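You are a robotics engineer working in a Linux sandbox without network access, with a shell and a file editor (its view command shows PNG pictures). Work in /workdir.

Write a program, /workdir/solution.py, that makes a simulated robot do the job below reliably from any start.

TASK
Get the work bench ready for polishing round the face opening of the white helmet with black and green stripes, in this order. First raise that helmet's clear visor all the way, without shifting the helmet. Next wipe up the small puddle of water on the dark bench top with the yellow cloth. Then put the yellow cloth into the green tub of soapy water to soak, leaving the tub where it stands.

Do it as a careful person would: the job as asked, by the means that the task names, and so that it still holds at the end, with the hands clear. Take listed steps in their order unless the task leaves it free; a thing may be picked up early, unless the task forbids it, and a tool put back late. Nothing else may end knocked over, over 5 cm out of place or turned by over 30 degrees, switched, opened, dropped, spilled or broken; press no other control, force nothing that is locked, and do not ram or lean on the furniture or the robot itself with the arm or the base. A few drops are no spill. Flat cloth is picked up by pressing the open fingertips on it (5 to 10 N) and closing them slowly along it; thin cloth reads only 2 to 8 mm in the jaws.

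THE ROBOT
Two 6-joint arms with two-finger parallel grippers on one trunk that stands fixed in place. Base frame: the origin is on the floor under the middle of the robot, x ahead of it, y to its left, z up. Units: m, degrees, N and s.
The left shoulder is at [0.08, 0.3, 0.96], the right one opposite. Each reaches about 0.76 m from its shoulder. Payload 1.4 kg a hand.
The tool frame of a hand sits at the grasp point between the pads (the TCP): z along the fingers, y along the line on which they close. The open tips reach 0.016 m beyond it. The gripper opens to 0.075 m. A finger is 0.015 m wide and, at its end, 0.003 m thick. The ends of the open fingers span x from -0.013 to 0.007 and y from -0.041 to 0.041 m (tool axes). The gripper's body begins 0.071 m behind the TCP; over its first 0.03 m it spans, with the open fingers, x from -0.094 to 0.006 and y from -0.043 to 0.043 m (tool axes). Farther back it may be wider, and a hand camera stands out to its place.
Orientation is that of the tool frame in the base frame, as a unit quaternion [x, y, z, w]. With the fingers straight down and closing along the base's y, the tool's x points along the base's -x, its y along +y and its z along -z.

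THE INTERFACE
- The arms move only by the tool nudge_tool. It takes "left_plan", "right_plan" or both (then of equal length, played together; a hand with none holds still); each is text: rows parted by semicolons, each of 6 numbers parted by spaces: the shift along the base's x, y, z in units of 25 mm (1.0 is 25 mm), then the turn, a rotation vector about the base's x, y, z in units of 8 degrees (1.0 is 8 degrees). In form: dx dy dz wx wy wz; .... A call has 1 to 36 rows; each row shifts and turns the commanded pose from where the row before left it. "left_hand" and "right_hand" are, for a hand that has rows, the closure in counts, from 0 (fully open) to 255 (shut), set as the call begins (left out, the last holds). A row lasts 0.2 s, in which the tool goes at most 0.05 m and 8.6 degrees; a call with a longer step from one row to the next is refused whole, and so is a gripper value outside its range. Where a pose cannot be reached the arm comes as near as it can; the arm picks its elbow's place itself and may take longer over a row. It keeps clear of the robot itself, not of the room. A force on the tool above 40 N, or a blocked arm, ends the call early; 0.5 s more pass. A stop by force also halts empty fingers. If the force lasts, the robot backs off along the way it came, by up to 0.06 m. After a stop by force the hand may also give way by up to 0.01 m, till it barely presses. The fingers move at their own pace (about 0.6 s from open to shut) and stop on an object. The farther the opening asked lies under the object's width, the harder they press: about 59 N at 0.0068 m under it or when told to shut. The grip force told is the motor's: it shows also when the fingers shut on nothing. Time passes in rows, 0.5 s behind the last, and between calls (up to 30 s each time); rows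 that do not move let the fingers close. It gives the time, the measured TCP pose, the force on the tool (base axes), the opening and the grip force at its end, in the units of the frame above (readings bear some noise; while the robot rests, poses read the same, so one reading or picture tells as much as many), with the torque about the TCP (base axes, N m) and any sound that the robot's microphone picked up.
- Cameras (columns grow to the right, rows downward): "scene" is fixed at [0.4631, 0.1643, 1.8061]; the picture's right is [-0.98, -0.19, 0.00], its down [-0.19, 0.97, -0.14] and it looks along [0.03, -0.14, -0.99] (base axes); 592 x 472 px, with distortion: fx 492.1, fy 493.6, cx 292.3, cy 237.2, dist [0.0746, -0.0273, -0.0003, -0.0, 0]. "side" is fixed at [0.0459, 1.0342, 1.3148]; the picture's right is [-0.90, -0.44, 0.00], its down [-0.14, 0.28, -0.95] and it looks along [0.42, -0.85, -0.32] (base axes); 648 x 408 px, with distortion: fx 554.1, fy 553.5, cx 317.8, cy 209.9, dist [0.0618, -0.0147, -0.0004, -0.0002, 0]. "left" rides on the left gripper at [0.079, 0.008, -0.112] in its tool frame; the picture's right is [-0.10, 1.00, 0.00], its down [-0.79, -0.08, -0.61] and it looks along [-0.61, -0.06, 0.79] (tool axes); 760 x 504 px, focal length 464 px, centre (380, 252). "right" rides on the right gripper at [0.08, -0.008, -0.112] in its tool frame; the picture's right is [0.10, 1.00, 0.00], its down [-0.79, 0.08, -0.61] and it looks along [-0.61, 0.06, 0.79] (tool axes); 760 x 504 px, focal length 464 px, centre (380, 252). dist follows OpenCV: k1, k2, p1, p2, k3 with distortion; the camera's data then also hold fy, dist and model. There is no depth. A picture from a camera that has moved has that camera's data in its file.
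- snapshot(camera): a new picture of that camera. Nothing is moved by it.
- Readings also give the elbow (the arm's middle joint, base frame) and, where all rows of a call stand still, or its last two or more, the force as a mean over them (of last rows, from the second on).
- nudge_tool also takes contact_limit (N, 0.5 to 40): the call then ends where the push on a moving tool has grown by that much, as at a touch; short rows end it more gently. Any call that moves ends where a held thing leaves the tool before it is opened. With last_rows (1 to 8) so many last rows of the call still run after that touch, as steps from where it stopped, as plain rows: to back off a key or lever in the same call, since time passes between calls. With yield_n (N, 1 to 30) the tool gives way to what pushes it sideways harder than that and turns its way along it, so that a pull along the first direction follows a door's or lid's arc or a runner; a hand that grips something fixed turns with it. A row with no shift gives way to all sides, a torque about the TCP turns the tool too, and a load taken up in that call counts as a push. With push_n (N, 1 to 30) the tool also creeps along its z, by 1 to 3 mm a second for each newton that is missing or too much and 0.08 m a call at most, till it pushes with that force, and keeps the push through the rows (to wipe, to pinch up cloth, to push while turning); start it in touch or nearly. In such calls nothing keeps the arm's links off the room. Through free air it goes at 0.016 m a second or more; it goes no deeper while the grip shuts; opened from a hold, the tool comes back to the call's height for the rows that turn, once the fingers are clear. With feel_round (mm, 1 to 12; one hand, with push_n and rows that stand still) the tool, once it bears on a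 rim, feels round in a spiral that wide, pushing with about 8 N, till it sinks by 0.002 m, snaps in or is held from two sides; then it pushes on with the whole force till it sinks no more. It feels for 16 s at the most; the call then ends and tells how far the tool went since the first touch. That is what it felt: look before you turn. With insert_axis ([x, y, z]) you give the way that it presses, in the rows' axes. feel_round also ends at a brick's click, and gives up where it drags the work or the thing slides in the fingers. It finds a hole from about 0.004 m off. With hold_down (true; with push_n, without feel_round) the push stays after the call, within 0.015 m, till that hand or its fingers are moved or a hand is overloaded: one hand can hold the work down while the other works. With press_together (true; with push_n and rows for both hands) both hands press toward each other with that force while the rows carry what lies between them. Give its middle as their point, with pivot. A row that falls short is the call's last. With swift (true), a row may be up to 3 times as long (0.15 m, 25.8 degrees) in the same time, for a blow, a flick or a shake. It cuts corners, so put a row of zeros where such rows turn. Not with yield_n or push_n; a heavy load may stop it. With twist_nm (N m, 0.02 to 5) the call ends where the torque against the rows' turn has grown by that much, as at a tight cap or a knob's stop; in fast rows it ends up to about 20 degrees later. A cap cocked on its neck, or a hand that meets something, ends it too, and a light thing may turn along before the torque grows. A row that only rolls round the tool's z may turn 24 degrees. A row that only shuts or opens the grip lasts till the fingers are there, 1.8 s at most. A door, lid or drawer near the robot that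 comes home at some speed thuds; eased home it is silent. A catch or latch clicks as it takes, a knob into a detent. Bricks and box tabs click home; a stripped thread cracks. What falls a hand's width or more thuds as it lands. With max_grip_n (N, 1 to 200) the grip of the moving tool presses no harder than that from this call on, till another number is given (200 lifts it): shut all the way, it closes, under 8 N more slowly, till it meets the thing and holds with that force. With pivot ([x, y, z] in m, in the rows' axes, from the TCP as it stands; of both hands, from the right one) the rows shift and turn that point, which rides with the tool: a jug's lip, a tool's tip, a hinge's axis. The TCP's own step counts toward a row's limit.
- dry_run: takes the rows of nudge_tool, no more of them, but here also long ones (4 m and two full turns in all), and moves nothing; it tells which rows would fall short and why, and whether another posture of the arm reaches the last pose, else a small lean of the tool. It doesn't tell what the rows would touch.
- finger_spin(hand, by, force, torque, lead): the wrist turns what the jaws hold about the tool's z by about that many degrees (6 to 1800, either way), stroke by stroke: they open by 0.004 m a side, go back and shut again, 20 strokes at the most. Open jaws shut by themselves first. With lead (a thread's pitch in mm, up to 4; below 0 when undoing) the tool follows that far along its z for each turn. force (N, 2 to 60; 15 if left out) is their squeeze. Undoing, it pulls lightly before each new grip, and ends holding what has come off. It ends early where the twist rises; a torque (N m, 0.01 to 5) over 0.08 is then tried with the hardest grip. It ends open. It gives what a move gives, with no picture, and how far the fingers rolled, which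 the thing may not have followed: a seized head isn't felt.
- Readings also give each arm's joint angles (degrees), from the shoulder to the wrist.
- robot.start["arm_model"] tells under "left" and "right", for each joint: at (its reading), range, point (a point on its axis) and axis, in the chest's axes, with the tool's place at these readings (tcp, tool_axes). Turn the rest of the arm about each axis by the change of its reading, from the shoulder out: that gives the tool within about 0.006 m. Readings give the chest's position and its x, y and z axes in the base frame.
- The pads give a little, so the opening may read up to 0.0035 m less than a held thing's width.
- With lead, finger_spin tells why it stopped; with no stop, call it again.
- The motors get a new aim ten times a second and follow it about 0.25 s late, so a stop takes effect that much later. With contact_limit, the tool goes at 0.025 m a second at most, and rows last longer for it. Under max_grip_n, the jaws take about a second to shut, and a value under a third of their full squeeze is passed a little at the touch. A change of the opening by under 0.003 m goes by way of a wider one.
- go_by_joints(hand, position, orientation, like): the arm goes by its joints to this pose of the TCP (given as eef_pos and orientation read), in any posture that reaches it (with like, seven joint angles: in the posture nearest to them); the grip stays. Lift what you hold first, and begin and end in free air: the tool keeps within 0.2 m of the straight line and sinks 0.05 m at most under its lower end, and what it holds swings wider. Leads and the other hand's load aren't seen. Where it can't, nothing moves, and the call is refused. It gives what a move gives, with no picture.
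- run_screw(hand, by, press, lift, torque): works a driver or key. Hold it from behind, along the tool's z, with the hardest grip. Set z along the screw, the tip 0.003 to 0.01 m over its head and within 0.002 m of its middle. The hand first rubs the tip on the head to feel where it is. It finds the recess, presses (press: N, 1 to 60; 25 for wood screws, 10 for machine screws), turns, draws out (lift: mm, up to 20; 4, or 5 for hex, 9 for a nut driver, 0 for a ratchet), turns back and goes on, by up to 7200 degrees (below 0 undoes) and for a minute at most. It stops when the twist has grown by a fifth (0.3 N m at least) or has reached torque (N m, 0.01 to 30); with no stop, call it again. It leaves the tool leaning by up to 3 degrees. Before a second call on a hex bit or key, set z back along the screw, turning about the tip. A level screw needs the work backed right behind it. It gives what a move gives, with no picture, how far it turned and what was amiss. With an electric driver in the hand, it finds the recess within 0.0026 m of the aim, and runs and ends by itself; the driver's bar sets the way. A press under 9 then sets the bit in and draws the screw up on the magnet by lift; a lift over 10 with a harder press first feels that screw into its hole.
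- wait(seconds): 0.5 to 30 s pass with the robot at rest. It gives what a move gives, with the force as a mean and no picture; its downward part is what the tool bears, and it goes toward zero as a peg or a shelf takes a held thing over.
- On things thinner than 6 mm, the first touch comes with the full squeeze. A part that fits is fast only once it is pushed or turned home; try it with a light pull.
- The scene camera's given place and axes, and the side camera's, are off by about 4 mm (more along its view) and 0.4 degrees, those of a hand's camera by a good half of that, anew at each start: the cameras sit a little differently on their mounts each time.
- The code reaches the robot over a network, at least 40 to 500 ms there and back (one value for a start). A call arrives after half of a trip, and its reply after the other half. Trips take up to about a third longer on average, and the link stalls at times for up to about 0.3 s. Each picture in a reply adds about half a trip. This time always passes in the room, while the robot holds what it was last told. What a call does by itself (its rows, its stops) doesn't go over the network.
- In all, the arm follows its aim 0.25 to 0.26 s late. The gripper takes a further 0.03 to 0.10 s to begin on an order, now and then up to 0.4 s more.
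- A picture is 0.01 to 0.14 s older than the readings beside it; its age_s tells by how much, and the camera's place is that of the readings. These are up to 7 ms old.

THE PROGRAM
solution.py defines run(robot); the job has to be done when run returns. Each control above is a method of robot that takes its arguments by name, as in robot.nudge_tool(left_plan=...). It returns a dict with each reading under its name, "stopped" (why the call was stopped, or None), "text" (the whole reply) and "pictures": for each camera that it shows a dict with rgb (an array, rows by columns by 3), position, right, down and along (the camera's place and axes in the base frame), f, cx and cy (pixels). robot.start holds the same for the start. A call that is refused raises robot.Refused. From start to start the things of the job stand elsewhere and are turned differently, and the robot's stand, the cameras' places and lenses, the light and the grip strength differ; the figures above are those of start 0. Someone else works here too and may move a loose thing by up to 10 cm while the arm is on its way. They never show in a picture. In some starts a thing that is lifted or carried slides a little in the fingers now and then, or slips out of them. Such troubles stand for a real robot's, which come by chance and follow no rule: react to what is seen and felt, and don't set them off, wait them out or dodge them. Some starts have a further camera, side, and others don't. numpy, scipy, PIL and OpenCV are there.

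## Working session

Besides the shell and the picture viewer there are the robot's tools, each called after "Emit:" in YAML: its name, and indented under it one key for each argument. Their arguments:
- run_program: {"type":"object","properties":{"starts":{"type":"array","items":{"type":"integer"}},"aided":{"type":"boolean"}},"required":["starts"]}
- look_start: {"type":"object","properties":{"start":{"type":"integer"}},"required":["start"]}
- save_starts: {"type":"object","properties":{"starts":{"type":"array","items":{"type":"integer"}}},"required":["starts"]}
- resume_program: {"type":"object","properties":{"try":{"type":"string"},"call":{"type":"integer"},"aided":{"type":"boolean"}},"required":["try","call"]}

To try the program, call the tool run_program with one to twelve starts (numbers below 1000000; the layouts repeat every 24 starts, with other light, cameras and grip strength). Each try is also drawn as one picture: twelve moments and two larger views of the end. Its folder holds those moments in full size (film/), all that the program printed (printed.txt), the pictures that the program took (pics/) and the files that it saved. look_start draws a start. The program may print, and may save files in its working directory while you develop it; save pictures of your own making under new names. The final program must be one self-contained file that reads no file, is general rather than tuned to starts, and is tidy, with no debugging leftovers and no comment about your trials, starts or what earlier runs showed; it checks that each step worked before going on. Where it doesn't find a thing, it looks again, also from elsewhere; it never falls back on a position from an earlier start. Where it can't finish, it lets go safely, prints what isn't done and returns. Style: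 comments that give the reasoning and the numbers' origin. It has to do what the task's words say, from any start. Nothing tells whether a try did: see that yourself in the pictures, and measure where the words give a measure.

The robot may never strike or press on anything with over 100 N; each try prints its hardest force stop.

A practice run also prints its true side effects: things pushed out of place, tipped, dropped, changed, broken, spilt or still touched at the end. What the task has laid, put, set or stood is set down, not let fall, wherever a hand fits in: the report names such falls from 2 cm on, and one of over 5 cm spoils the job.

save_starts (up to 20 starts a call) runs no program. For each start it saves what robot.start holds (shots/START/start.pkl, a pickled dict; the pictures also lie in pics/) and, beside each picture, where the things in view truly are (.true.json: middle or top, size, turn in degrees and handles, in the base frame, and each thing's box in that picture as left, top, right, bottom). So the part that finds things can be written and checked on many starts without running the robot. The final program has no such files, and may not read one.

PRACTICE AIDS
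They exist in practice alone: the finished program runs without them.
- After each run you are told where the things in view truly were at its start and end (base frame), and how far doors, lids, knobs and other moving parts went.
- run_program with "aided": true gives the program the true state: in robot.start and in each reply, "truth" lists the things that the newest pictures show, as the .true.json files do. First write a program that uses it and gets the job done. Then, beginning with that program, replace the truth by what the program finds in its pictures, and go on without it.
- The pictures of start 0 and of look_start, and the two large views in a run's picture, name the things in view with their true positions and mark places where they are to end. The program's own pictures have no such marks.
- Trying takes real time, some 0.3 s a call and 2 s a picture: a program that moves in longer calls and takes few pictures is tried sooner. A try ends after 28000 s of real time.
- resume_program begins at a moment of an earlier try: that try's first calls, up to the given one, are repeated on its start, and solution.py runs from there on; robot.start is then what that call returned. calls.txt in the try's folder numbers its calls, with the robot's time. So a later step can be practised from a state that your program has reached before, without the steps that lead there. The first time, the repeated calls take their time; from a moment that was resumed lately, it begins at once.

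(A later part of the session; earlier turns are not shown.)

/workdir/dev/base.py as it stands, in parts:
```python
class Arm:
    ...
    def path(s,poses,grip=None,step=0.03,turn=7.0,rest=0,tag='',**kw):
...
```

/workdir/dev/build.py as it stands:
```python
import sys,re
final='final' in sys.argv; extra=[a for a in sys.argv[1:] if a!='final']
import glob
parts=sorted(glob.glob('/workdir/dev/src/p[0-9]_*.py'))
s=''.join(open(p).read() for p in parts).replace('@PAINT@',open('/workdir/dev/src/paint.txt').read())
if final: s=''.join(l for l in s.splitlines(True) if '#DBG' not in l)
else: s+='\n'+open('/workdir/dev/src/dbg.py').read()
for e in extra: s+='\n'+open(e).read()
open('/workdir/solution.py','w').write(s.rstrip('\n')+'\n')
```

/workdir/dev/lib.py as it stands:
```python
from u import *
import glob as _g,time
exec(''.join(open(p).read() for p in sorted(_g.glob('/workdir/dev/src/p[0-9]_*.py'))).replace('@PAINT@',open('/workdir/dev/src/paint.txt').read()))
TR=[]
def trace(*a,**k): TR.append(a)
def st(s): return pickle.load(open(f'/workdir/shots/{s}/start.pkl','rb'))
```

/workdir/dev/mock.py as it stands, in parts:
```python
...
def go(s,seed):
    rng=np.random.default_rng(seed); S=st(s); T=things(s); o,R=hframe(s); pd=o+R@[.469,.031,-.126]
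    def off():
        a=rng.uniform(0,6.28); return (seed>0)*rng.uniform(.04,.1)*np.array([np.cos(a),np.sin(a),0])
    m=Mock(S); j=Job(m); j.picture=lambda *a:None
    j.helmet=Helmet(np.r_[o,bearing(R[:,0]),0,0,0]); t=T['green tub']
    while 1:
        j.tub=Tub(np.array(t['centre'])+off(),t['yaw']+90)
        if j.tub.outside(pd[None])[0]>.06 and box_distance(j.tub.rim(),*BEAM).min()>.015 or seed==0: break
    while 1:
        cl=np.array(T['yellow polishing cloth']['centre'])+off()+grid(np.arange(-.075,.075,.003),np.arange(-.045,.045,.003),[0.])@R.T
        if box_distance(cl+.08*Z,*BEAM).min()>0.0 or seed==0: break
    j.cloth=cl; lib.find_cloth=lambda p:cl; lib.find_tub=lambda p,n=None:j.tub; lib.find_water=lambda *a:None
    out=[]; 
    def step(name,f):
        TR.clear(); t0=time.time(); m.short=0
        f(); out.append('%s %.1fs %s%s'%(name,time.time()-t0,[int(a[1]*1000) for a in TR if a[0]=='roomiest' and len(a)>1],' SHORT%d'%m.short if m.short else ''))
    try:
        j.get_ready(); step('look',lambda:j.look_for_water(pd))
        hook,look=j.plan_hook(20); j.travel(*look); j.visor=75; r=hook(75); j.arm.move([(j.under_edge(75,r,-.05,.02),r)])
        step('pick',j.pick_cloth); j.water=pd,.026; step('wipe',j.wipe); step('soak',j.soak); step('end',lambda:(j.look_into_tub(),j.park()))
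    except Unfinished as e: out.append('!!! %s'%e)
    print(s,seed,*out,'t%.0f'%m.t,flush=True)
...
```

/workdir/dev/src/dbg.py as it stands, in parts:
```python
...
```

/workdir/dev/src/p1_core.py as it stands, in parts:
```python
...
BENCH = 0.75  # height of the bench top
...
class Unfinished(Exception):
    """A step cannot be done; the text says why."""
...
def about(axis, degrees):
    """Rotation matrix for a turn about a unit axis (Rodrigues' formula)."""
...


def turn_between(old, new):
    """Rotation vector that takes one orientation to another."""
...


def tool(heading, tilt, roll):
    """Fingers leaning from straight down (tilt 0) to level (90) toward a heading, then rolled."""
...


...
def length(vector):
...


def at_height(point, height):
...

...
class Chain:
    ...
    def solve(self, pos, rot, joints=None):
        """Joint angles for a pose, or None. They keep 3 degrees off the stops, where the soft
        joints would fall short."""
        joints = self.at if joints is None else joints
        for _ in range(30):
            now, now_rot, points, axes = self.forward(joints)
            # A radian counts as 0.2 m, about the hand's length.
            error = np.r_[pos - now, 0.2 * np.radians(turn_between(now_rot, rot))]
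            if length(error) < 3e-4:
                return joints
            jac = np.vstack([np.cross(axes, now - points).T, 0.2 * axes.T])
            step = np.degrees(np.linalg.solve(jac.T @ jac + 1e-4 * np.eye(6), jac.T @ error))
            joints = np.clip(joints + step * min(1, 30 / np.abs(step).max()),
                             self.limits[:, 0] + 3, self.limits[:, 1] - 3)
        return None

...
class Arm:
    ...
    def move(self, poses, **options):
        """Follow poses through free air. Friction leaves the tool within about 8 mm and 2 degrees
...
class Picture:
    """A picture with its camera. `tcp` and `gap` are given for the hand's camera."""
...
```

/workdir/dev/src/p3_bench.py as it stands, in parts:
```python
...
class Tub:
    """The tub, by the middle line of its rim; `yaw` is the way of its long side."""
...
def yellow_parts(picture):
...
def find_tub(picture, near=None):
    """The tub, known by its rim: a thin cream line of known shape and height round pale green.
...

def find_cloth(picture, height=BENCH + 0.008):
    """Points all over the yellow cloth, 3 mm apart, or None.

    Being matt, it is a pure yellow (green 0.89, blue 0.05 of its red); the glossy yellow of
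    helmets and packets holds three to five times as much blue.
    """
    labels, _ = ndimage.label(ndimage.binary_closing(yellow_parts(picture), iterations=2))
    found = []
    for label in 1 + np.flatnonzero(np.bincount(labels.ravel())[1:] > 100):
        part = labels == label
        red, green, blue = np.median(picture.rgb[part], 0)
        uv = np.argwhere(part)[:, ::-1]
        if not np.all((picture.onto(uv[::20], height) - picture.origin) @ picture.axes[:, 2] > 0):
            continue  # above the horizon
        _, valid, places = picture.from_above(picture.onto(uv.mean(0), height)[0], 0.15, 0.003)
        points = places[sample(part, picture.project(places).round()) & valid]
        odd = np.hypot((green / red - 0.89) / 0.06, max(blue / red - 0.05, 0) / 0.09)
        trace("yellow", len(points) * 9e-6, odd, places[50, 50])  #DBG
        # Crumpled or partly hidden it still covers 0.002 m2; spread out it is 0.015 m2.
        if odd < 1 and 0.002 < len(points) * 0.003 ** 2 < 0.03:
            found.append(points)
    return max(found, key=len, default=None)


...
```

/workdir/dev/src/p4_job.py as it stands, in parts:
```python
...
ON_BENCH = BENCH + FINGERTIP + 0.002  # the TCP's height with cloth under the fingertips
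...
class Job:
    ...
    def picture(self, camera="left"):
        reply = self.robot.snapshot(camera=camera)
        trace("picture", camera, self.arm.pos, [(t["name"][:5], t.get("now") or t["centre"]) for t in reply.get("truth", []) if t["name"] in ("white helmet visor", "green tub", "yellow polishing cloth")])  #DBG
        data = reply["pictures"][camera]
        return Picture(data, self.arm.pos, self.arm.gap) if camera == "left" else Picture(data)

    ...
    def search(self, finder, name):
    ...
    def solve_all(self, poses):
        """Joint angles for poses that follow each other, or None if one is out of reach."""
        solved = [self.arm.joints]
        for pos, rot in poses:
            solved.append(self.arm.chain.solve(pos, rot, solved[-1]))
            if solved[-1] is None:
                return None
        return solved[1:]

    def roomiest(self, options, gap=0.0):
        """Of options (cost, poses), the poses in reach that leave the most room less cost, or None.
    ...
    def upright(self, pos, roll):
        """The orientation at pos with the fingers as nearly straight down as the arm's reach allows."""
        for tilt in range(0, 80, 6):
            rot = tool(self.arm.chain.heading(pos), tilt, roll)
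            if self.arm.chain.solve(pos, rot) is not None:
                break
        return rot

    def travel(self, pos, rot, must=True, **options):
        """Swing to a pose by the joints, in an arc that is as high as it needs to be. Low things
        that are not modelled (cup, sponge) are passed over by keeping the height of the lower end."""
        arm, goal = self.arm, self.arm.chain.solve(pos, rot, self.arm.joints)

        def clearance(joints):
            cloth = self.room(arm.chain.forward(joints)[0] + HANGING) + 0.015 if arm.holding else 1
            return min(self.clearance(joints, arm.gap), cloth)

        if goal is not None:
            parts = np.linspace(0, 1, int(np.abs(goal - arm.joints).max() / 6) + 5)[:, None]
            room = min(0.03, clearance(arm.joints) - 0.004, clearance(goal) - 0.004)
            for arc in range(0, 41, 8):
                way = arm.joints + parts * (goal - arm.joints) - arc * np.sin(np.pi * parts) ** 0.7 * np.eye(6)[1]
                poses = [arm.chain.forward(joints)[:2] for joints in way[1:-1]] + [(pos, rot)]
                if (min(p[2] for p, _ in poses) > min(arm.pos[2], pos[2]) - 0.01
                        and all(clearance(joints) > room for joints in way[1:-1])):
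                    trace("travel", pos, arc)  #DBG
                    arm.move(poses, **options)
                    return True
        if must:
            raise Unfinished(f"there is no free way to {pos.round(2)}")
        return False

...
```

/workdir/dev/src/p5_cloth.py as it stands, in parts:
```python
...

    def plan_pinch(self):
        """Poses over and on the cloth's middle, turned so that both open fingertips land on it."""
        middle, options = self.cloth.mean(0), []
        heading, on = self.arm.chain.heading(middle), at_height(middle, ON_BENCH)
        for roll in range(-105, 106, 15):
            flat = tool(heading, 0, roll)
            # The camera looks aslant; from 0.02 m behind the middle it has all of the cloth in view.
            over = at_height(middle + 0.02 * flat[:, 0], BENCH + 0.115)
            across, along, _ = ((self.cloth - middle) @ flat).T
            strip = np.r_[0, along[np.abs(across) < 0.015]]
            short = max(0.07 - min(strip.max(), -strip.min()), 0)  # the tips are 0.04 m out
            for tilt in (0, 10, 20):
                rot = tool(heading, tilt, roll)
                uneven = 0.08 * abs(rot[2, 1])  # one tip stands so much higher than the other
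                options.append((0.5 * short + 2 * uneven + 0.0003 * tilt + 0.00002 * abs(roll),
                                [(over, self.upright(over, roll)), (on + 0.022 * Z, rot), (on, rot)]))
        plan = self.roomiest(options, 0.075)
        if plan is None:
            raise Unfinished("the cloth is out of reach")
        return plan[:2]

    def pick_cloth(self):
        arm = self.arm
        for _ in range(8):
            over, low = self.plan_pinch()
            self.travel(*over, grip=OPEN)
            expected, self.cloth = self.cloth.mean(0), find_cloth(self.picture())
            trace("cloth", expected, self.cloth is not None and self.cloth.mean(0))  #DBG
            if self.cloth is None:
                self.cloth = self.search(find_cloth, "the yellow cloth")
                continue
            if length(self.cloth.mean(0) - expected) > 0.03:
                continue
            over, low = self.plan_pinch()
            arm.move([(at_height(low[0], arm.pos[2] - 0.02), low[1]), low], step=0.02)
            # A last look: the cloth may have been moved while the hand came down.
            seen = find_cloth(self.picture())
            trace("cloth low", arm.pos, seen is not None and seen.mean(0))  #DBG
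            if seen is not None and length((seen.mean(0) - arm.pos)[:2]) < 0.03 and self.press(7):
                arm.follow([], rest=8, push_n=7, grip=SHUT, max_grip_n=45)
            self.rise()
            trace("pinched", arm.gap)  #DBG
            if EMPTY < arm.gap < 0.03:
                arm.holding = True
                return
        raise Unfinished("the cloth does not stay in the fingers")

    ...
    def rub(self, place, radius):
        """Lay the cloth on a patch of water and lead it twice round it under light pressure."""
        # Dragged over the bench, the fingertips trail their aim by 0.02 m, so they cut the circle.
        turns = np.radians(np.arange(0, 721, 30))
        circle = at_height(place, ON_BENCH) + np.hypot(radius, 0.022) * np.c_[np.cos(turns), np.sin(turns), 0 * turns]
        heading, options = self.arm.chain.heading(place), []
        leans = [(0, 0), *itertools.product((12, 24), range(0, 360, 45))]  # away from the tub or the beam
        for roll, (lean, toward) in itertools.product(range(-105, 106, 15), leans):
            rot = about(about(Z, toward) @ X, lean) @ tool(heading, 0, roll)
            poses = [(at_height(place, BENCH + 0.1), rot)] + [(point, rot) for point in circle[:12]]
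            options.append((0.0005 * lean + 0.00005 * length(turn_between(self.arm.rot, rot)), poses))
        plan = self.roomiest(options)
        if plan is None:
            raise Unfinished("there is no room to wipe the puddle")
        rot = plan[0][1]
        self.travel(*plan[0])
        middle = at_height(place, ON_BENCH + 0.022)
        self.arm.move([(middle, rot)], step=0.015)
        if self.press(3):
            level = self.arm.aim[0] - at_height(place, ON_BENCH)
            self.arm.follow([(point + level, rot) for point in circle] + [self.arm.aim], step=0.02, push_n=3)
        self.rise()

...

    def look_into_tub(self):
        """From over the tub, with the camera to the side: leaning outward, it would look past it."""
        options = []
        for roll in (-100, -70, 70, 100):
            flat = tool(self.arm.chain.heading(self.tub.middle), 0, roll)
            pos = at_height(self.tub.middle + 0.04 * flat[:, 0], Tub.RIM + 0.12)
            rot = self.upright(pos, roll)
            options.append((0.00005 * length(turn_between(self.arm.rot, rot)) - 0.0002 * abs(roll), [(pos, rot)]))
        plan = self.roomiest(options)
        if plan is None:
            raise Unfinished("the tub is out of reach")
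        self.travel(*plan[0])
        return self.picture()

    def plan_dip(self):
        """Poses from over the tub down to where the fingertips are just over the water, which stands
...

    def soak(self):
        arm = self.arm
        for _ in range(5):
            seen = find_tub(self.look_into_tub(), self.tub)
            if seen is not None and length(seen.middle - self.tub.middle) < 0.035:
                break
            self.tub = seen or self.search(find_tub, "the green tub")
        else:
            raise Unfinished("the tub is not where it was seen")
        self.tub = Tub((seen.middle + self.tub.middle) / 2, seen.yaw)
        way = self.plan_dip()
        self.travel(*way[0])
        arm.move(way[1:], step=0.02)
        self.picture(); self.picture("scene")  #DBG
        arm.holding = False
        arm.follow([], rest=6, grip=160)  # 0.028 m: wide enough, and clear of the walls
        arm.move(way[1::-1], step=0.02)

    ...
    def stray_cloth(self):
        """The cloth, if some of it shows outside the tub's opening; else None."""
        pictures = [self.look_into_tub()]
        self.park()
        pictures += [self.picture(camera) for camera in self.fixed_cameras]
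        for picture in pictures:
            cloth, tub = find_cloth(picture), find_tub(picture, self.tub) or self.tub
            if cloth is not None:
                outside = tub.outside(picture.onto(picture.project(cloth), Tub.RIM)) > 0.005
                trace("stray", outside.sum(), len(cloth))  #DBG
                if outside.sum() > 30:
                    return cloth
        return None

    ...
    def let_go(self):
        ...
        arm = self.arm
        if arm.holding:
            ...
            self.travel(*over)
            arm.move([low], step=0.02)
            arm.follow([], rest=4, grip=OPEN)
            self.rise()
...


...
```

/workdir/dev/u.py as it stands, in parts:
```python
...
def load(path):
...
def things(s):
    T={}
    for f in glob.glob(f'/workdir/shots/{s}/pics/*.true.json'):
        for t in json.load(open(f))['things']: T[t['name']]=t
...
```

```bash
cd /workdir/dev && cat > t16.py <<'E'
from lib import *
import collections
rows=collections.defaultdict(list)
files=glob.glob('/workdir/shots/*/pics/000_*.png')+glob.glob('/workdir/runs/011_*/pics/*_left.png')
for f in files:
    d=load(f); p=Picture(d); labels,_=ndimage.label(ndimage.binary_closing(yellow_parts(p),iterations=2))
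    tj=f.replace('.png','.true.json'); T=json.load(open(tj))['things'] if os.path.exists(tj) else []
    for l in 1+np.flatnonzero(np.bincount(labels.ravel())[1:]>250):
        part=labels==l; r,g,b=np.median(p.rgb[part],0); v,u=np.argwhere(part).mean(0)
        names=[t['name'] for t in T if 'box' in t and 'yellow' in t['name'] and 'visor' not in t['name'] and t['box'][0]-5<u<t['box'][2]+5 and t['box'][1]-5<v<t['box'][3]+5]
        n='yellow polishing cloth' if 'yellow polishing cloth' in names else (names[0] if names else ('run' if 'runs' in f else 'other'))
        rows[n,f.split('_')[-1][:-4]].append((g/r,b/r,r))
for k,v in sorted(rows.items()):
    v=np.array(v); print(k,len(v),'g/r',np.percentile(v[:,0],[0,50,100]).round(2),'b/r',np.percentile(v[:,1],[0,50,90,100]).round(2),'r',np.percentile(v[:,2],[0,100]).round())
E
python t16.py
```

```text
('black and yellow helmet', 'right') 14 g/r [0.81 0.93 1.01] b/r [0.18 0.33 0.38 0.43] r [195. 262.]
('black and yellow helmet', 'scene') 7 g/r [0.8  0.82 0.83] b/r [0.15 0.17 0.19 0.21] r [151. 192.]
('other', 'right') 10 g/r [0.82 0.88 0.96] b/r [0.19 0.28 0.39 0.41] r [142. 242.]
('other', 'scene') 18 g/r [0.8  0.92 0.93] b/r [0.15 0.24 0.28 0.28] r [134. 189.]
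('other', 'side') 4 g/r [0.92 0.93 0.93] b/r [0.26 0.26 0.28 0.28] r [143. 181.]
('run', 'left') 39 g/r [0.79 0.89 0.96] b/r [0.02 0.08 0.18 0.39] r [ 40. 251.]
('yellow glue pack', 'scene') 9 g/r [0.91 0.92 0.93] b/r [0.23 0.27 0.3  0.3 ] r [137. 163.]
('yellow glue pack', 'side') 1 g/r [0.94 0.94 0.94] b/r [0.29 0.29 0.29 0.29] r [182. 182.]
('yellow polishing cloth', 'left') 20 g/r [0.88 0.89 0.95] b/r [0.04 0.07 0.1  0.14] r [185. 254.]
('yellow polishing cloth', 'scene') 21 g/r [0.88 0.89 0.9 ] b/r [0.04 0.05 0.06 0.19] r [137. 207.]
('yellow polishing cloth', 'side') 20 g/r [0.88 0.89 0.9 ] b/r [0.04 0.06 0.08 0.11] r [136. 202.]
```

```bash
cd /workdir/dev && sed -e 's/r,g,b=np.median(p.rgb\[part\],0);/px=p.rgb[ndimage.binary_erosion(part,iterations=2)]; px=px if len(px)>9 else p.rgb[part]; r,g,b=np.median(px[px[:,1]<=np.percentile(px[:,1],30)],0);/' t16.py > t17.py && python t17.py
```

```text
('black and yellow helmet', 'right') 14 g/r [0.81 0.87 0.96] b/r [0.15 0.26 0.32 0.34] r [175. 259.]
('black and yellow helmet', 'scene') 7 g/r [0.8  0.82 0.82] b/r [0.02 0.06 0.2  0.3 ] r [145. 185.]
('other', 'right') 10 g/r [0.82 0.85 0.9 ] b/r [0.1  0.22 0.3  0.31] r [137. 242.]
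('other', 'scene') 18 g/r [0.8  0.91 0.92] b/r [0.1  0.2  0.24 0.25] r [ 85. 170.]
('other', 'side') 4 g/r [0.92 0.93 0.94] b/r [0.2  0.2  0.24 0.26] r [116. 175.]
('run', 'left') 39 g/r [0.75 0.88 0.92] b/r [0.   0.06 0.1  0.37] r [ 32. 248.]
('yellow glue pack', 'scene') 9 g/r [0.91 0.91 0.94] b/r [0.16 0.23 0.25 0.28] r [ 79. 123.]
('yellow glue pack', 'side') 1 g/r [0.93 0.93 0.93] b/r [0.27 0.27 0.27 0.27] r [170. 170.]
('yellow polishing cloth', 'left') 20 g/r [0.87 0.88 0.89] b/r [0.03 0.06 0.07 0.07] r [172. 244.]
('yellow polishing cloth', 'scene') 21 g/r [0.87 0.88 0.9 ] b/r [0.02 0.04 0.06 0.18] r [128. 198.]
('yellow polishing cloth', 'side') 20 g/r [0.87 0.88 0.9 ] b/r [0.03 0.05 0.08 0.12] r [129. 195.]
```

```bash
cd /workdir/dev && python - <<'E'
s=open('src/p3_bench.py').read()
s=s.replace('def find_cloth(picture, height=BENCH + 0.008):','def find_cloth(picture, near=None):')
s=s.replace('''    helmets and packets holds three to five times as much blue.
    """
    labels, _ = ndimage.label(ndimage.binary_closing(yellow_parts(picture), iterations=2))
    found = []
''','''    helmets and packets holds three to five times as much blue. From close by the cloth is often
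    overexposed and paler, so within 0.13 m of a known place any yellow will do.
    """
    labels, _ = ndimage.label(ndimage.binary_closing(yellow_parts(picture), iterations=2))
    height, found = BENCH + 0.008, []
''')
s=s.replace('''        if odd < 1 and 0.002 < len(points) * 0.003 ** 2 < 0.03:
            found.append(points)''','''        if 0.002 < len(points) * 0.003 ** 2 < 0.03:
            if odd < 1 or near is not None and length(points.mean(0) - near) < 0.13:
                found.append(points)''')
open('src/p3_bench.py','w').write(s)

s=open('src/p5_cloth.py').read()
i,j=s.index('    def plan_pinch'),s.index('    def pick_cloth')
s=s[:i]+'''    def downward(self, place):
        """Orientations with the fingers down, each with its roll and a cost. A lean keeps the hand
        off the tub or the beam, or lets the arm reach further."""
        heading = self.arm.chain.heading(place)
        leans = [(0, 0), *itertools.product((12, 24), range(0, 360, 45))]
        for roll, (lean, toward) in itertools.product(range(-105, 106, 15), leans):
            rot = about(about(Z, heading + toward) @ X, lean) @ tool(heading, 0, roll)
            yield rot, roll, 0.0005 * lean + 0.00002 * length(turn_between(self.arm.rot, rot))

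    def plan_pinch(self):
        """Poses over and just above the cloth's middle. Closing along its longest way, both open
        fingertips land on it, and it hangs shortest afterward."""
        middle, options, overs = self.cloth.mean(0), [], {}
        for rot, roll, cost in self.downward(middle):
            if roll not in overs:
                # The camera looks aslant; from 0.02 m behind the middle it sees all of the cloth.
                pos = at_height(middle + 0.02 * rot[:, 0], BENCH + 0.115)
                overs[roll] = pos, self.upright(pos, roll)
            width = np.std((self.cloth - middle) @ rot[:, 0])
            uneven = 0.08 * abs(rot[2, 1])  # one tip stands so much higher than the other
            options.append((cost + width + 2 * uneven, [overs[roll], (at_height(middle, ON_BENCH + 0.022), rot),
                                                        (at_height(middle, ON_BENCH), rot)]))
        plan = self.roomiest(options, 0.075)
        if plan is None:
            raise Unfinished("the cloth is out of reach")
        return plan[:2]

'''+s[j:]
s=s.replace('''            expected, self.cloth = self.cloth.mean(0), find_cloth(self.picture())
''','''            expected = self.cloth.mean(0)
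            self.cloth = find_cloth(self.picture(), expected)
''')
s=s.replace('''            arm.move([(at_height(low[0], arm.pos[2] - 0.02), low[1]), low], step=0.02)
''','''            arm.move([low], step=0.02)
''')
s=s.replace("seen = find_cloth(self.picture())","seen = find_cloth(self.picture(), low[0])")
i,j=s.index('        heading, options = self.arm.chain.heading(place), []\n        leans'),s.index('        if plan is None:\n            raise Unfinished("there is no room to wipe')
s=s[:i]+'''        plan = self.roomiest([(cost, [(point, rot) for point in (at_height(place, BENCH + 0.1), *circle[:12:2])])
                              for rot, _, cost in self.downward(place)])
'''+s[j:]
i,j=s.index('    def soak('),s.index('        self.travel(*way[0])')
s=s[:i]+'''    def soak(self):
        arm = self.arm
        for _ in range(5):
            way = self.plan_dip()
            seen = find_tub(self.look_into_tub(way[0][1]), self.tub)
            if seen is not None and length(seen.middle - self.tub.middle) < 0.035:
                break
            self.tub = seen or self.search(find_tub, "the green tub")
        else:
            raise Unfinished("the tub is not where it was seen")
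        shift = (seen.middle - self.tub.middle) / 2  # both cameras are about equally good
        way, self.tub = [(pos + shift, rot) for pos, rot in way], Tub(self.tub.middle + shift, self.tub.yaw)
'''+s[j:]
s=s.replace('def look_into_tub(self):','def look_into_tub(self, like):')
s=s.replace("0.00005 * length(turn_between(self.arm.rot, rot)) - 0.0002 * abs(roll)","0.00005 * length(turn_between(like, rot)) - 0.0002 * abs(roll)")
s=s.replace("pictures = [self.look_into_tub()]","pictures = [self.look_into_tub(self.arm.rot)]")
s=s.replace("        self.travel(*way[0])\n        arm.move(way[1:], step=0.02)","        arm.move(way, step=0.02)")
open('src/p5_cloth.py','w').write(s)
E
sed -i 's/lib.find_cloth=lambda p:cl/lib.find_cloth=lambda p,n=None:cl/; s/j.look_into_tub(),/j.look_into_tub(j.arm.rot),/' mock.py
export OMP_NUM_THREADS=1; (timeout 550 python mock.py 2 > /tmp/m2.txt &) ; timeout 550 python mock.py 1 >/tmp/m1.txt; sleep 5; cat /tmp/m1.txt | head -5; grep -h -E '!!!|SHORT|Error' /tmp/m[12].txt; wc -l /tmp/m[12].txt
```

```text
0 100 look 0.2s [40] pick 1.0s [40, 40] wipe 1.2s [40, 40] !!! the left arm does not get to [ 0.52 -0.17  0.84] t53
1 101 look 0.2s [40] pick 0.8s [40, 40] wipe 0.9s [27, 40] soak 1.6s [10, 40] end 0.1s [40] t67
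2 102 look 0.5s [40] pick 1.3s [40, 40] wipe 1.4s [18, 40] soak 3.3s [21, 40] end 0.3s [40] t68
3 103 look 0.5s [40] pick 1.0s [40, 40] wipe 1.8s [40, 40] soak 4.9s [12, 40] end 0.5s [40] t65
5 105 look 0.4s [40] pick 0.8s [40, 40] wipe 1.4s [40, 40] soak 3.3s [15, 40] end 0.4s [40] t74
0 100 look 0.2s [40] pick 1.0s [40, 40] wipe 1.2s [40, 40] !!! the left arm does not get to [ 0.52 -0.17  0.84] t53
9 109 look 0.3s [40] pick 1.4s [40, 40] wipe 1.6s [40, 40] !!! the left arm does not get to [ 0.38 -0.15  0.84] t53
10 110 look 0.3s [40] pick 1.6s [40, 40] wipe 1.6s [40, 40] !!! the left arm does not get to [ 0.48 -0.07  0.84] t52
11 111 look 0.4s [40] pick 1.4s [40, 40] wipe 2.0s [40, 40] !!! the left arm does not get to [ 0.45 -0.12  0.84] t52
12 112 look 1.6s [40] pick 1.7s [40, 40] wipe 2.9s [40, 40] !!! the left arm does not get to [ 0.54 -0.1   0.84] t54
14 114 look 0.4s [40] pick 1.5s [40, 40] wipe 2.0s [40, 40] !!! the left arm does not get to [ 0.47 -0.12  0.84] t53
15 115 look 0.7s [40] pick 1.6s [40, 40] wipe 2.0s [40, 40] !!! the left arm does not get to [ 0.36 -0.18  0.84] t52
19 119 look 0.9s [40] pick 1.9s [40, 40] wipe 2.1s [40, 40] !!! the left arm does not get to [ 0.4  -0.16  0.84] t54
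0 200 look 0.3s [40] pick 1.9s [40, 40] wipe 1.3s [40, 40] !!! the left arm does not get to [ 0.43 -0.16  0.84] t54
5 205 look 0.5s [40] pick 0.9s [40, 40] wipe 1.7s [40, 40] !!! the left arm does not get to [ 0.37 -0.14  0.84] t56
10 210 look 0.3s [40] pick 1.5s [40, 40] wipe 1.6s [40, 40] !!! the left arm does not get to [ 0.41 -0.13  0.84] t52
11 211 look 0.4s [40] pick 1.6s [40, 40] wipe 2.0s [40, 40] !!! the left arm does not get to [ 0.36 -0.14  0.84] t53
12 212 look 1.6s [40] pick 1.8s [40, 40] wipe 2.8s [40, 40] !!! the left arm does not get to [ 0.41 -0.2   0.84] t55
14 214 look 0.4s [40] pick 5.4s [40, 40] wipe 1.7s [35, 40] !!! the left arm does not get to [ 0.54 -0.05  0.84] t54
17 217 look 0.4s [40] pick 1.8s [40, 40] wipe 1.8s [40, 40] !!! the left arm does not get to [ 0.44 -0.19  0.84] t53
  20 /tmp/m1.txt
  19 /tmp/m2.txt
  39 total
```

```bash
cd /workdir/dev && python - <<'E'
s=open('src/p5_cloth.py').read()
s=s.replace("        arm.move(way, step=0.02)","        self.travel(*way[0])\n        arm.move(way[1:], step=0.02)")
open('src/p5_cloth.py','w').write(s)
s=open('src/p4_job.py').read()
s=s.replace('''        """The orientation at pos with the fingers as nearly straight down as the arm's reach allows."""''','''        """The orientation at pos with the fingers as nearly straight down as the arm's reach allows,
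        with 0.02 m to spare."""''')
s=s.replace("            if self.arm.chain.solve(pos, rot) is not None:\n                break\n        return rot","            if self.arm.chain.solve(pos + 0.02 * Z, rot) is not None:\n                break\n        return rot")
open('src/p4_job.py','w').write(s)
E
export OMP_NUM_THREADS=1; (timeout 550 python mock.py 2 > /tmp/m2.txt 2>&1 &) ; timeout 550 python mock.py 1 >/tmp/m1.txt 2>&1; sleep 15;  grep -h -E '!!!|SHORT|Error' /tmp/m[12].txt; wc -l /tmp/m[12].txt; grep -o 'soak [^]]*' /tmp/m1.txt | cut -c6- | tr '\n' ' '; python build.py
```

```text
9 109 look 0.3s [40] pick 1.7s [40, 40] wipe 1.7s [40, 40] !!! there is no free way to [ 0.37 -0.15  1.  ] t50
21 221 look 0.6s [40] pick 2.3s [40, 40] SHORT1 wipe 1.5s [34, 40] soak 4.3s [19, 40] end 0.5s [40] t76
  20 /tmp/m1.txt
  20 /tmp/m2.txt
  40 total
10.5s [16, 40 3.8s [10, 40 6.6s [20, 40 7.5s [12, 40 4.2s [15, 40 3.2s [14, 40 5.1s [13, 40 9.7s [9, 40 7.5s [20, 40 7.1s [17, 40 5.1s [7, 40 4.6s [14, 40 8.4s [13, 40 7.2s [18, 40 8.3s [12, 40 2.6s [17, 40 6.1s [9, 40 6.2s [15, 40 3.5s [21, 40 
```

```bash
cd /workdir/dev && cat > /tmp/d.py <<'E'
import sys; sys.argv=['x','1','9']; sys.path.insert(0,'/workdir/dev')
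import lib
from lib import *
old=Job.travel
def tr(self,pos,rot,must=True,**k):
    try: return old(self,pos,rot,must,**k)
    except Unfinished:
        a=self.arm; g=a.chain.solve(pos,rot,a.joints); print(a.pos,a.joints,g,a.chain.solve(pos,rot),self.tub.middle)
        raise
Job.travel=tr
exec(open('/workdir/dev/mock.py').read())
E
python /tmp/d.py
```

```text
[ 0.3412 -0.1823  0.998 ] [54.6454 47.7408 38.2776 70.0472 87.9293 95.3311] None [ 58.3112  41.3287  49.477   53.203   91.5336 -27.9013] [ 0.3699 -0.1544  0.878 ]
9 109 look 0.2s [40] pick 0.9s [40, 40] wipe 0.8s [40, 40] !!! there is no free way to [ 0.37 -0.15  1.  ] t50
```

```bash
cd /workdir/dev && python - <<'E'
s=open('src/p1_core.py').read()
s=s.replace('''        joints = self.at if joints is None else joints
''','''        if joints is None:  # begin with the starting posture, turned to face the pose
            joints = self.at + np.eye(6)[0] * self.axes[0, 2] * (self.heading(pos) - self.heading(self.tcp))
''')
open('src/p1_core.py','w').write(s)
s=open('src/p4_job.py').read()
s=s.replace("self.arm.chain.solve(pos, rot, self.arm.joints)\n\n        def clearance","self.arm.chain.solve(pos, rot)\n\n        def clearance")
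s=s.replace("solved = [self.arm.joints]","solved = [None]")
open('src/p4_job.py','w').write(s)
E
export OMP_NUM_THREADS=1; timeout 550 python mock.py 1 9,1,13; python build.py; (timeout 3000 python mock.py 4,5,6,7 > /tmp/m2.txt 2>&1 &)
```

```text
9 109 look 0.2s [40] pick 1.2s [40, 40] wipe 1.6s [40, 40] soak 5.5s [14, 40] end 0.7s [40] t77
1 101 look 0.3s [40] pick 1.1s [40, 40] wipe 1.2s [27, 40] soak 1.8s [10, 40] end 0.2s [40] t69
13 113 look 0.2s [40] pick 1.1s [40, 40] wipe 1.4s [40, 40] soak 2.6s [14, 40] end 0.3s [40] t69
```

Emit:
run_program:
  starts: [2,3,5,6,7,8]
  aided: true

```text
start 2: the program ran to its end; ended at 153 s after 89 calls; force stops 0; side effects: none; picture: runs/012_start2/film.png
truly, at the start (base frame, m): white helmet visor middle [0.794, 0.115, 0.887], turned to 19.8 degrees (shut 0.0, open 75.0); yellow polishing cloth middle [0.513, 0.243, 0.753]; green tub middle [0.391, -0.137, 0.814], turned 153.0 degrees; grey helmet visor middle [0.638, 0.493, 0.86], turned to -0.0 degrees (shut 0.0, open 75.0); grey buffing cloth middle [0.717, -0.204, 0.759]; chin strap ring middle [0.701, 0.445, 0.755], turned -90.0 degrees; paper cup middle [0.747, 0.299, 0.781], turned -68.0 degrees; orange applicator sponge middle [0.662, 0.058, 0.762]; grey helmet middle [0.638, 0.579, 0.879], turned 0.0 degrees; black and yellow helmet middle [0.478, -0.459, 0.483], turned 180.0 degrees; yellow glue pack middle [0.831, -0.192, 0.881], turned -88.0 degrees; black and yellow helmet visor middle [0.478, -0.365, 0.453], turned to -0.0 degrees (shut 0.0, open 75.0)
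truly, at the end (base frame, m): white helmet visor middle [0.849, 0.112, 0.971], turned to 75.0 degrees (shut 0.0, open 75.0); yellow polishing cloth middle [0.383, -0.142, 0.771]; green tub middle [0.391, -0.137, 0.814], turned 153.0 degrees; grey helmet visor middle [0.638, 0.493, 0.86], turned to -0.0 degrees (shut 0.0, open 75.0); grey helmet middle [0.638, 0.579, 0.879], turned 0.0 degrees
truly, parts that move: white helmet visor turns from 0 (shut) to 75 (open) degrees: 19.8 at the start, 19.8 to 75 on the way, 75 at the end; grey helmet visor turns from 0 (shut) to 75 (open) degrees: -0 at the start, -0 to -0 on the way, -0 at the end; black and yellow helmet visor turns from 0 (shut) to 75 (open) degrees: -0 at the start, -0 to -0 on the way, -0 at the end; white helmet left vent slider slides from 0 (shut) to 9 (open) mm: -0 at the start, -0 to -0 on the way, -0 at the end; spray button slides from 0 (shut) to 5 (open) mm: -0 at the start, -0 to -0 on the way, -0 at the end
All done.

start 3: the program ran to its end; ended at 168 s after 106 calls; force stops 0; side effects: none; picture: runs/012_start3/film.png
truly, at the start (base frame, m): white helmet visor middle [0.794, 0.115, 0.887], turned to 19.8 degrees (shut 0.0, open 75.0); yellow polishing cloth middle [0.513, 0.243, 0.753]; green tub middle [0.439, -0.077, 0.814], turned -173.0 degrees; grey helmet visor middle [0.638, 0.493, 0.86], turned to -0.0 degrees (shut 0.0, open 75.0); grey buffing cloth middle [0.717, -0.204, 0.759]; chin strap ring middle [0.701, 0.445, 0.755], turned -90.0 degrees; paper cup middle [0.747, 0.299, 0.781], turned -68.0 degrees; orange applicator sponge middle [0.662, 0.058, 0.762]; grey helmet middle [0.638, 0.579, 0.879], turned 0.0 degrees; grey helmet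 right vent slider middle [0.584, 0.681, 0.957], slid to -0.0 (shut 0.0, open 0.009); black and yellow helmet middle [0.478, -0.459, 0.483], turned 180.0 degrees; yellow glue pack middle [0.831, -0.192, 0.881], turned -88.0 degrees; black and yellow helmet visor middle [0.478, -0.365, 0.453], turned to -0.0 degrees (shut 0.0, open 75.0)
truly, at the end (base frame, m): white helmet visor middle [0.849, 0.112, 0.971], turned to 74.6 degrees (shut 0.0, open 75.0); yellow polishing cloth middle [0.44, -0.071, 0.778]; green tub middle [0.439, -0.077, 0.814], turned -173.0 degrees; grey helmet visor middle [0.638, 0.493, 0.86], turned to -0.0 degrees (shut 0.0, open 75.0); grey helmet right vent slider middle [0.584, 0.681, 0.957], slid to -0.0 (shut 0.0, open 0.009); grey helmet middle [0.638, 0.579, 0.879], turned 0.0 degrees
truly, parts that move: white helmet visor turns from 0 (shut) to 75 (open) degrees: 19.8 at the start, 19.8 to 74.6 on the way, 74.6 at the end; grey helmet visor turns from 0 (shut) to 75 (open) degrees: -0 at the start, -0 to -0 on the way, -0 at the end; grey helmet right vent slider slides from 0 (shut) to 9 (open) mm: -0 at the start, -0 to -0 on the way, -0 at the end; black and yellow helmet visor turns from 0 (shut) to 75 (open) degrees: -0 at the start, -0 to -0 on the way, -0 at the end; spray button slides from 0 (shut) to 5 (open) mm: -0 at the start, -0 to -0 on the way, -0 at the end; white helmet left vent slider slides from 0 (shut) to 9 (open) mm: 0 at the start, 0 to 0 on the way, -0 at the end
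All done.

start 5: the program ran to its end; ended at 127 s after 83 calls; force stops 0; side effects: none; picture: runs/012_start5/film.png
truly, at the start (base frame, m): white helmet visor middle [0.794, 0.115, 0.887], turned to 19.8 degrees (shut 0.0, open 75.0); yellow polishing cloth middle [0.513, 0.243, 0.753]; green tub middle [0.326, -0.114, 0.814], turned -134.0 degrees; grey helmet visor middle [0.638, 0.493, 0.86], turned to -0.0 degrees (shut 0.0, open 75.0); grey buffing cloth middle [0.717, -0.204, 0.759]; paper cup middle [0.747, 0.299, 0.781], turned -68.0 degrees; orange applicator sponge middle [0.662, 0.058, 0.762]; grey helmet middle [0.638, 0.579, 0.879], turned 0.0 degrees; black and yellow helmet middle [0.478, -0.459, 0.483], turned 180.0 degrees; yellow glue pack middle [0.831, -0.192, 0.881], turned -88.0 degrees; black and yellow helmet visor middle [0.478, -0.365, 0.453], turned to -0.0 degrees (shut 0.0, open 75.0)
truly, at the end (base frame, m): white helmet visor middle [0.85, 0.112, 0.971], turned to 74.9 degrees (shut 0.0, open 75.0); yellow polishing cloth middle [0.334, -0.115, 0.774]; green tub middle [0.326, -0.114, 0.814], turned -134.0 degrees; grey helmet visor middle [0.638, 0.493, 0.86], turned to -0.0 degrees (shut 0.0, open 75.0); grey helmet middle [0.638, 0.579, 0.879], turned 0.0 degrees
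truly, parts that move: white helmet visor turns from 0 (shut) to 75 (open) degrees: 19.8 at the start, 19.8 to 74.9 on the way, 74.9 at the end; grey helmet visor turns from 0 (shut) to 75 (open) degrees: -0 at the start, -0 to -0 on the way, -0 at the end; black and yellow helmet visor turns from 0 (shut) to 75 (open) degrees: -0 at the start, -0 to -0 on the way, -0 at the end; spray button slides from 0 (shut) to 5 (open) mm: -0 at the start, -0 to -0 on the way, -0 at the end; white helmet left vent slider slides from 0 (shut) to 9 (open) mm: -0 at the start, -0 to -0 on the way, -0 at the end
All done.

start 6: the program ran to its end; ended at 163 s after 100 calls; force stops 0; side effects: none; picture: runs/012_start6/film.png
truly, at the start (base frame, m): white helmet visor middle [0.48, 0.642, 0.887], turned to 19.8 degrees (shut 0.0, open 75.0); yellow polishing cloth middle [0.191, 0.535, 0.753]; green tub middle [0.388, 0.083, 0.814], turned -154.0 degrees; grey helmet visor middle [0.103, 0.8, 0.86], turned to -0.0 degrees (shut 0.0, open 75.0); paper cup middle [0.317, 0.74, 0.781], turned -23.0 degrees; chin strap ring middle [0.181, 0.811, 0.755], turned -45.0 degrees; tissue scrap middle [0.305, 0.789, 0.754]; grey helmet middle [0.042, 0.86, 0.879], turned 45.0 degrees; orange applicator sponge middle [0.427, 0.509, 0.762]; red helmet chin strap middle [0.211, 0.962, 0.761]; grey work mat middle [0.508, 0.731, 0.751]; white helmet middle [0.56, 0.716, 0.881], turned -47.0 degrees; red helmet visor middle [0.268, 1.044, 0.935], turned to 39.6 degrees (shut 0.0, open 75.0); white helmet right vent slider middle [0.554, 0.792, 0.996], slid to -0.0 (shut 0.0, open 0.009)
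truly, at the end (base frame, m): white helmet visor middle [0.521, 0.68, 0.971], turned to 74.9 degrees (shut 0.0, open 75.0); yellow polishing cloth middle [0.328, 0.635, 0.756]; green tub middle [0.388, 0.083, 0.814], turned -154.0 degrees; orange applicator sponge middle [0.427, 0.509, 0.762]; paper cup middle [0.317, 0.74, 0.781], turned -23.0 degrees; white helmet middle [0.56, 0.716, 0.881], turned -48.0 degrees; yellow glue pack middle [0.724, 0.451, 0.881], turned -43.0 degrees; grey buffing cloth middle [0.651, 0.363, 0.759]; white helmet left vent slider middle [0.636, 0.703, 0.996], slid to -0.0 (shut 0.0, open 0.009)
truly, parts that move: white helmet visor turns from 0 (shut) to 75 (open) degrees: 19.8 at the start, 19.8 to 74.9 on the way, 74.9 at the end; grey helmet visor turns from 0 (shut) to 75 (open) degrees: -0 at the start, -0 to -0 on the way, -0 at the end; red helmet visor turns from 0 (shut) to 75 (open) degrees: 39.6 at the start, 39.6 to 39.6 on the way, 39.6 at the end; white helmet right vent slider slides from 0 (shut) to 9 (open) mm: -0 at the start, -0 to -0 on the way, -0 at the end; white helmet left vent slider slides from 0 (shut) to 9 (open) mm: -0 at the start, -0 to -0 on the way, -0 at the end; spray button slides from 0 (shut) to 5 (open) mm: -0 at the start, -0 to -0 on the way, -0 at the end
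Stopped: the cloth does not stay in the fingers.
Not done: wiping up the puddle, putting the cloth to soak

start 7: the program ran to its end; ended at 154 s after 85 calls; force stops 0; side effects: none; picture: runs/012_start7/film.png
truly, at the start (base frame, m): white helmet visor middle [0.744, 0.115, 0.887], turned to 19.8 degrees (shut 0.0, open 75.0); yellow polishing cloth middle [0.463, 0.243, 0.753]; green tub middle [0.363, -0.162, 0.814], turned 28.0 degrees; grey helmet visor middle [0.588, 0.493, 0.86], turned to -0.0 degrees (shut 0.0, open 75.0); paper cup middle [0.697, 0.299, 0.781], turned -68.0 degrees; chin strap ring middle [0.651, 0.445, 0.755], turned -90.0 degrees; orange applicator sponge middle [0.612, 0.058, 0.762]; grey helmet middle [0.588, 0.579, 0.879], turned 0.0 degrees; grey buffing cloth middle [0.667, -0.204, 0.759]; black and yellow helmet middle [0.428, -0.459, 0.483], turned 180.0 degrees
truly, at the end (base frame, m): white helmet visor middle [0.8, 0.112, 0.971], turned to 75.0 degrees (shut 0.0, open 75.0); yellow polishing cloth middle [0.376, -0.176, 0.774]; green tub middle [0.363, -0.162, 0.814], turned 28.0 degrees; grey helmet visor middle [0.588, 0.493, 0.86], turned to -0.0 degrees (shut 0.0, open 75.0); grey helmet middle [0.588, 0.579, 0.879], turned 0.0 degrees; chin strap ring middle [0.651, 0.445, 0.755], turned -90.0 degrees
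truly, parts that move: white helmet visor turns from 0 (shut) to 75 (open) degrees: 19.8 at the start, 19.8 to 75 on the way, 75 at the end; grey helmet visor turns from 0 (shut) to 75 (open) degrees: -0 at the start, -0 to -0 on the way, -0 at the end; white helmet right vent slider slides from 0 (shut) to 9 (open) mm: -0 at the start, -0 to -0 on the way, -0 at the end; white helmet left vent slider slides from 0 (shut) to 9 (open) mm: -0 at the start, -0 to -0 on the way, -0 at the end; spray button slides from 0 (shut) to 5 (open) mm: -0 at the start, -0 to -0 on the way, -0 at the end; black and yellow helmet visor turns from 0 (shut) to 75 (open) degrees: -0 at the start, -0 to -0 on the way, -0 at the end
All done.

start 8: the program ran to its end; ended at 202 s after 117 calls; force stops 0; side effects: none; picture: runs/012_start8/film.png
truly, at the start (base frame, m): white helmet visor middle [0.744, 0.065, 0.887], turned to 19.8 degrees (shut 0.0, open 75.0); yellow polishing cloth middle [0.463, 0.193, 0.753]; green tub middle [0.388, -0.17, 0.814], turned -175.0 degrees; grey helmet visor middle [0.588, 0.443, 0.86], turned to -0.0 degrees (shut 0.0, open 75.0); chin strap ring middle [0.651, 0.395, 0.755], turned -90.0 degrees; grey helmet middle [0.588, 0.529, 0.879], turned 0.0 degrees; paper cup middle [0.697, 0.249, 0.781], turned -68.0 degrees; tissue scrap middle [0.724, 0.292, 0.754]; orange applicator sponge middle [0.612, 0.008, 0.762]; grey buffing cloth middle [0.667, -0.254, 0.759]; red helmet chin strap middle [0.779, 0.481, 0.761]
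truly, at the end (base frame, m): white helmet visor middle [0.799, 0.062, 0.971], turned to 75.0 degrees (shut 0.0, open 75.0); green tub middle [0.388, -0.17, 0.814], turned -175.0 degrees; grey helmet visor middle [0.588, 0.443, 0.86], turned to -0.0 degrees (shut 0.0, open 75.0); grey helmet middle [0.588, 0.529, 0.879], turned 0.0 degrees; chin strap ring middle [0.651, 0.395, 0.755], turned -90.0 degrees
truly, parts that move: white helmet visor turns from 0 (shut) to 75 (open) degrees: 19.8 at the start, 19.8 to 75 on the way, 75 at the end; grey helmet visor turns from 0 (shut) to 75 (open) degrees: -0 at the start, -0 to -0 on the way, -0 at the end; white helmet right vent slider slides from 0 (shut) to 9 (open) mm: -0 at the start, -0 to -0 on the way, 0 at the end; white helmet left vent slider slides from 0 (shut) to 9 (open) mm: -0 at the start, -0 to -0 on the way, -0 at the end; spray button slides from 0 (shut) to 5 (open) mm: -0 at the start, -0 to -0 on the way, -0 at the end
All done.
```

```bash
cd /workdir/runs; grep -h -E '!!!|SHORT|Error' /tmp/m2.txt; wc -l /tmp/m2.txt; grep -v -E '^(  helmet|  visor|lift|find_helmet|hook|  water)' 012_start6/moves.txt | grep -v -E 'yellow \S+ [2-9]' | cut -c1-170 | awk '/visor after/{p=1} p||/survey/' | head -70
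```

```text
11 411 look 0.2s [40] pick 2.3s [40, 40] SHORT1 wipe 1.0s [40, 40] soak 4.2s [17, 40] end 0.8s [40] t77
20 720 look 1.3s [40] pick 1.5s [40, 40] wipe 2.6s [40, 40] SHORT1 soak 3.7s [15, 40] end 0.4s [40] t72
79 /tmp/m2.txt
survey [  0.5601   0.7169   0.8761 222.9488   0.       0.       0.    ] [0.39   0.0825 0.878 ] [0.1916 0.5369 0.758 ] [0.2359 0.3703 0.75  ] 0.0261
visor after 76.0
roomiest 0.04 0.0294 [-68.3845  24.8856 128.2295  26.8887  89.9976  52.5859]
travel [0.2019 0.5197 0.865 ] 8
    l t 59.7 [0.202 0.52  0.864] err [ 0.  0. -1.] [ 0.6  0.1 -0.7] gap 0.075  {'left_hand': 0} 
picture left [0.2019 0.52   0.8639] [('white', 74.9), ('yello', [0.191, 0.535, 0.753]), ('green', [0.388, 0.083, 0.814])]
yellow 0.0114 0.0945 [0.1933 0.5103 0.758 ]
cloth [0.1916 0.5369 0.758 ] [0.1935 0.5171 0.758 ]
roomiest 0.04 0.0229 [-66.2702  22.4092 132.3272  25.2674  89.9976  52.1608]
    l t 62.0 [0.194 0.52  0.792] err [1. 3. 2.] [ 0.2 -0.1 -0.3] gap 0.075   
picture left [0.1941 0.52   0.7924] [('white', 74.9), ('yello', [0.191, 0.535, 0.753]), ('green', [0.388, 0.083, 0.814])]
yellow 0.0107 0.1963 [0.1962 0.5056 0.758 ]
cloth low [0.1941 0.52   0.7924] [0.1968 0.5147 0.758 ]
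    l t 64.3 [0.194 0.52  0.77 ] err [  0.   3. -21.] [ 0.3 -0.2 -0.3] gap 0.075  {'push_n': 7} 
    l t 65.5 [0.194 0.52  0.769] err [  0.   3. -21.] [ 0.3 -0.2 -0.3] gap 0.075  {'push_n': 7} 
pressed [0.1937 0.5202 0.7694]
    l t 72.5 [0.193 0.519 0.766] err [ -1.   2. -24.] [ 0.3 -0.  -0.3] gap 0.0001  {'push_n': 7, 'max_grip_n': 45, 'left_hand': 255} 
    l t 73.7 [0.191 0.514 0.787] err [ -2.  -3. -38.] [-0.6  0.3 -0.3] gap 0.0001   
    l t 75.1 [0.192 0.515 0.864] err [ 1.  0. -1.] [-0.1  0.1  0.1] gap 0.0001   
pinched 0.0001
roomiest 0.04 0.0229 [-66.2702  22.4092 132.3272  25.2674  89.9976  52.1608]
travel [0.203  0.4995 0.865 ] 0
    l t 77.3 [0.204 0.504 0.867] err [1. 4. 2.] [ 0.4 -0.2  0.4] gap 0.0751  {'left_hand': 0} 
picture left [0.2041 0.5037 0.8671] [('white', 74.9), ('yello', [0.223, 0.55, 0.753]), ('green', [0.388, 0.083, 0.814])]
yellow 0.0118 0.1164 [0.2211 0.5181 0.758 ]
cloth [0.1935 0.5171 0.758 ] [0.222  0.5259 0.758 ]
roomiest 0.04 0.0244 [-62.7313  24.4213 129.0058  26.577   89.9975  66.6404]
    l t 80.0 [0.224 0.531 0.796] err [2. 5. 6.] [ 0.9 -0.5 -0. ] gap 0.0751   
picture left [0.2241 0.5309 0.7959] [('white', 74.9), ('yello', [0.223, 0.55, 0.753]), ('green', [0.388, 0.083, 0.814])]
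yellow 0.0105 0.2351 [0.2322 0.522  0.758 ]
cloth low [0.2241 0.5309 0.7959] [0.2303 0.5289 0.758 ]
    l t 82.4 [0.224 0.532 0.77 ] err [  2.   6. -20.] [ 0.9 -0.4  0.1] gap 0.0751  {'push_n': 7} 
    l t 83.6 [0.225 0.532 0.768] err [  3.   6. -22.] [ 0.9 -0.4  0.1] gap 0.0751  {'push_n': 7} 
    l t 84.8 [0.225 0.532 0.768] err [  3.   6. -22.] [ 0.9 -0.4  0.1] gap 0.0751  {'push_n': 7} 
pressed [0.2247 0.5319 0.7684]
    l t 91.8 [0.224 0.53  0.765] err [  3.   4. -25.] [ 0.4 -0.8 -0. ] gap 0.0001  {'push_n': 7, 'max_grip_n': 45, 'left_hand': 255} 
    l t 92.9 [0.223 0.526 0.784] err [  1.   0. -41.] [-0.2 -0.2 -0. ] gap 0.0001   
    l t 94.3 [0.224 0.527 0.864] err [ 2.  1. -1.] [0. 0. 0.] gap 0.0001   
pinched 0.0001
roomiest 0.04 0.0241 [-62.7313  24.4213 129.0058  26.577   89.9975  66.6404]
travel [0.2347 0.5104 0.865 ] 0
    l t 96.2 [0.236 0.516 0.867] err [1. 5. 2.] [ 0.8 -0.   0.5] gap 0.0747  {'left_hand': 0} 
picture left [0.2358 0.5157 0.8674] [('white', 74.9), ('yello', [0.253, 0.57, 0.753]), ('green', [0.388, 0.083, 0.814])]
yellow 0.0114 0.141 [0.2517 0.5396 0.758 ]
cloth [0.222  0.5259 0.758 ] [0.2501 0.5445 0.758 ]
roomiest 0.04 0.0234 [-59.6917  29.3323 120.6301  30.0416  89.9974  67.4581]
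travel [0.2622 0.5286 0.865 ] 0
    l t 98.9 [0.262 0.532 0.87 ] err [-0.  3.  5.] [ 0.9 -0.1  0.4] gap 0.0747  {'left_hand': 0} 
picture left [0.2621 0.532  0.8701] [('white', 74.9), ('yello', [0.253, 0.57, 0.753]), ('green', [0.388, 0.083, 0.814])]
yellow 0.0122 0.0879 [0.2527 0.541  0.758 ]
cloth [0.2501 0.5445 0.758 ] [0.2522 0.5484 0.758 ]
roomiest 0.04 0.0246 [-59.7284  30.0046 119.4574  30.5421  89.9974  67.5568]
    l t 101.1 [0.255 0.553 0.797] err [3. 5. 7.] [ 1.5 -0.3 -0.4] gap 0.0747   
    l t 101.9 [0.252 0.549 0.79 ] err [-0.  1. -0.] [-0.   0.3  0.4] gap 0.0747   
picture left [0.2519 0.5489 0.7896] [('white', 74.9), ('yello', [0.253, 0.57, 0.753]), ('green', [0.388, 0.083, 0.814])]
yellow 0.0103 0.2439 [0.26   0.5424 0.758 ]
cloth low [0.2519 0.5489 0.7896] [0.258  0.5494 0.758 ]
    l t 104.3 [0.252 0.549 0.768] err [ -1.   1. -22.] [-0.   0.3  0.4] gap 0.0747  {'push_n': 7} 
    l t 105.5 [0.252 0.549 0.768] err [ -1.   1. -22.] [-0.   0.3  0.4] gap 0.0747  {'push_n': 7} 
pressed [0.2517 0.5489 0.7682]
    l t 112.5 [0.252 0.548 0.765] err [ -0.  -1. -25.] [-0.9 -0.7  0.4] gap 0.0  {'push_n': 7, 'max_grip_n': 45, 'left_hand': 255} 
    l t 113.6 [0.249 0.543 0.783] err [ -3.  -5. -42.] [-1.8  0.1  0.3] gap 0.0   
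    l t 115.0 [0.25  0.544 0.864] err [ 1.  1. -1.] [ 0.3 -0.1  0.2] gap 0.0   
pinched 0.0
roomiest 0.04 0.0246 [-59.7284  30.0046 119.4574  30.5421  89.9974  67.5568]
travel [0.2643 0.5325 0.865 ] 0
    l t 117.2 [0.265 0.537 0.866] err [1. 4. 1.] [0.9 0.2 0.6] gap 0.0749  {'left_hand': 0} 
picture left [0.2649 0.5367 0.8656] [('white', 74.9), ('yello', [0.281, 0.589, 0.753]), ('green', [0.388, 0.083, 0.814])]
yellow 0.0115 0.0598 [0.2798 0.5579 0.758 ]
cloth [0.2522 0.5484 0.758 ] [0.2785 0.5639 0.758 ]
```

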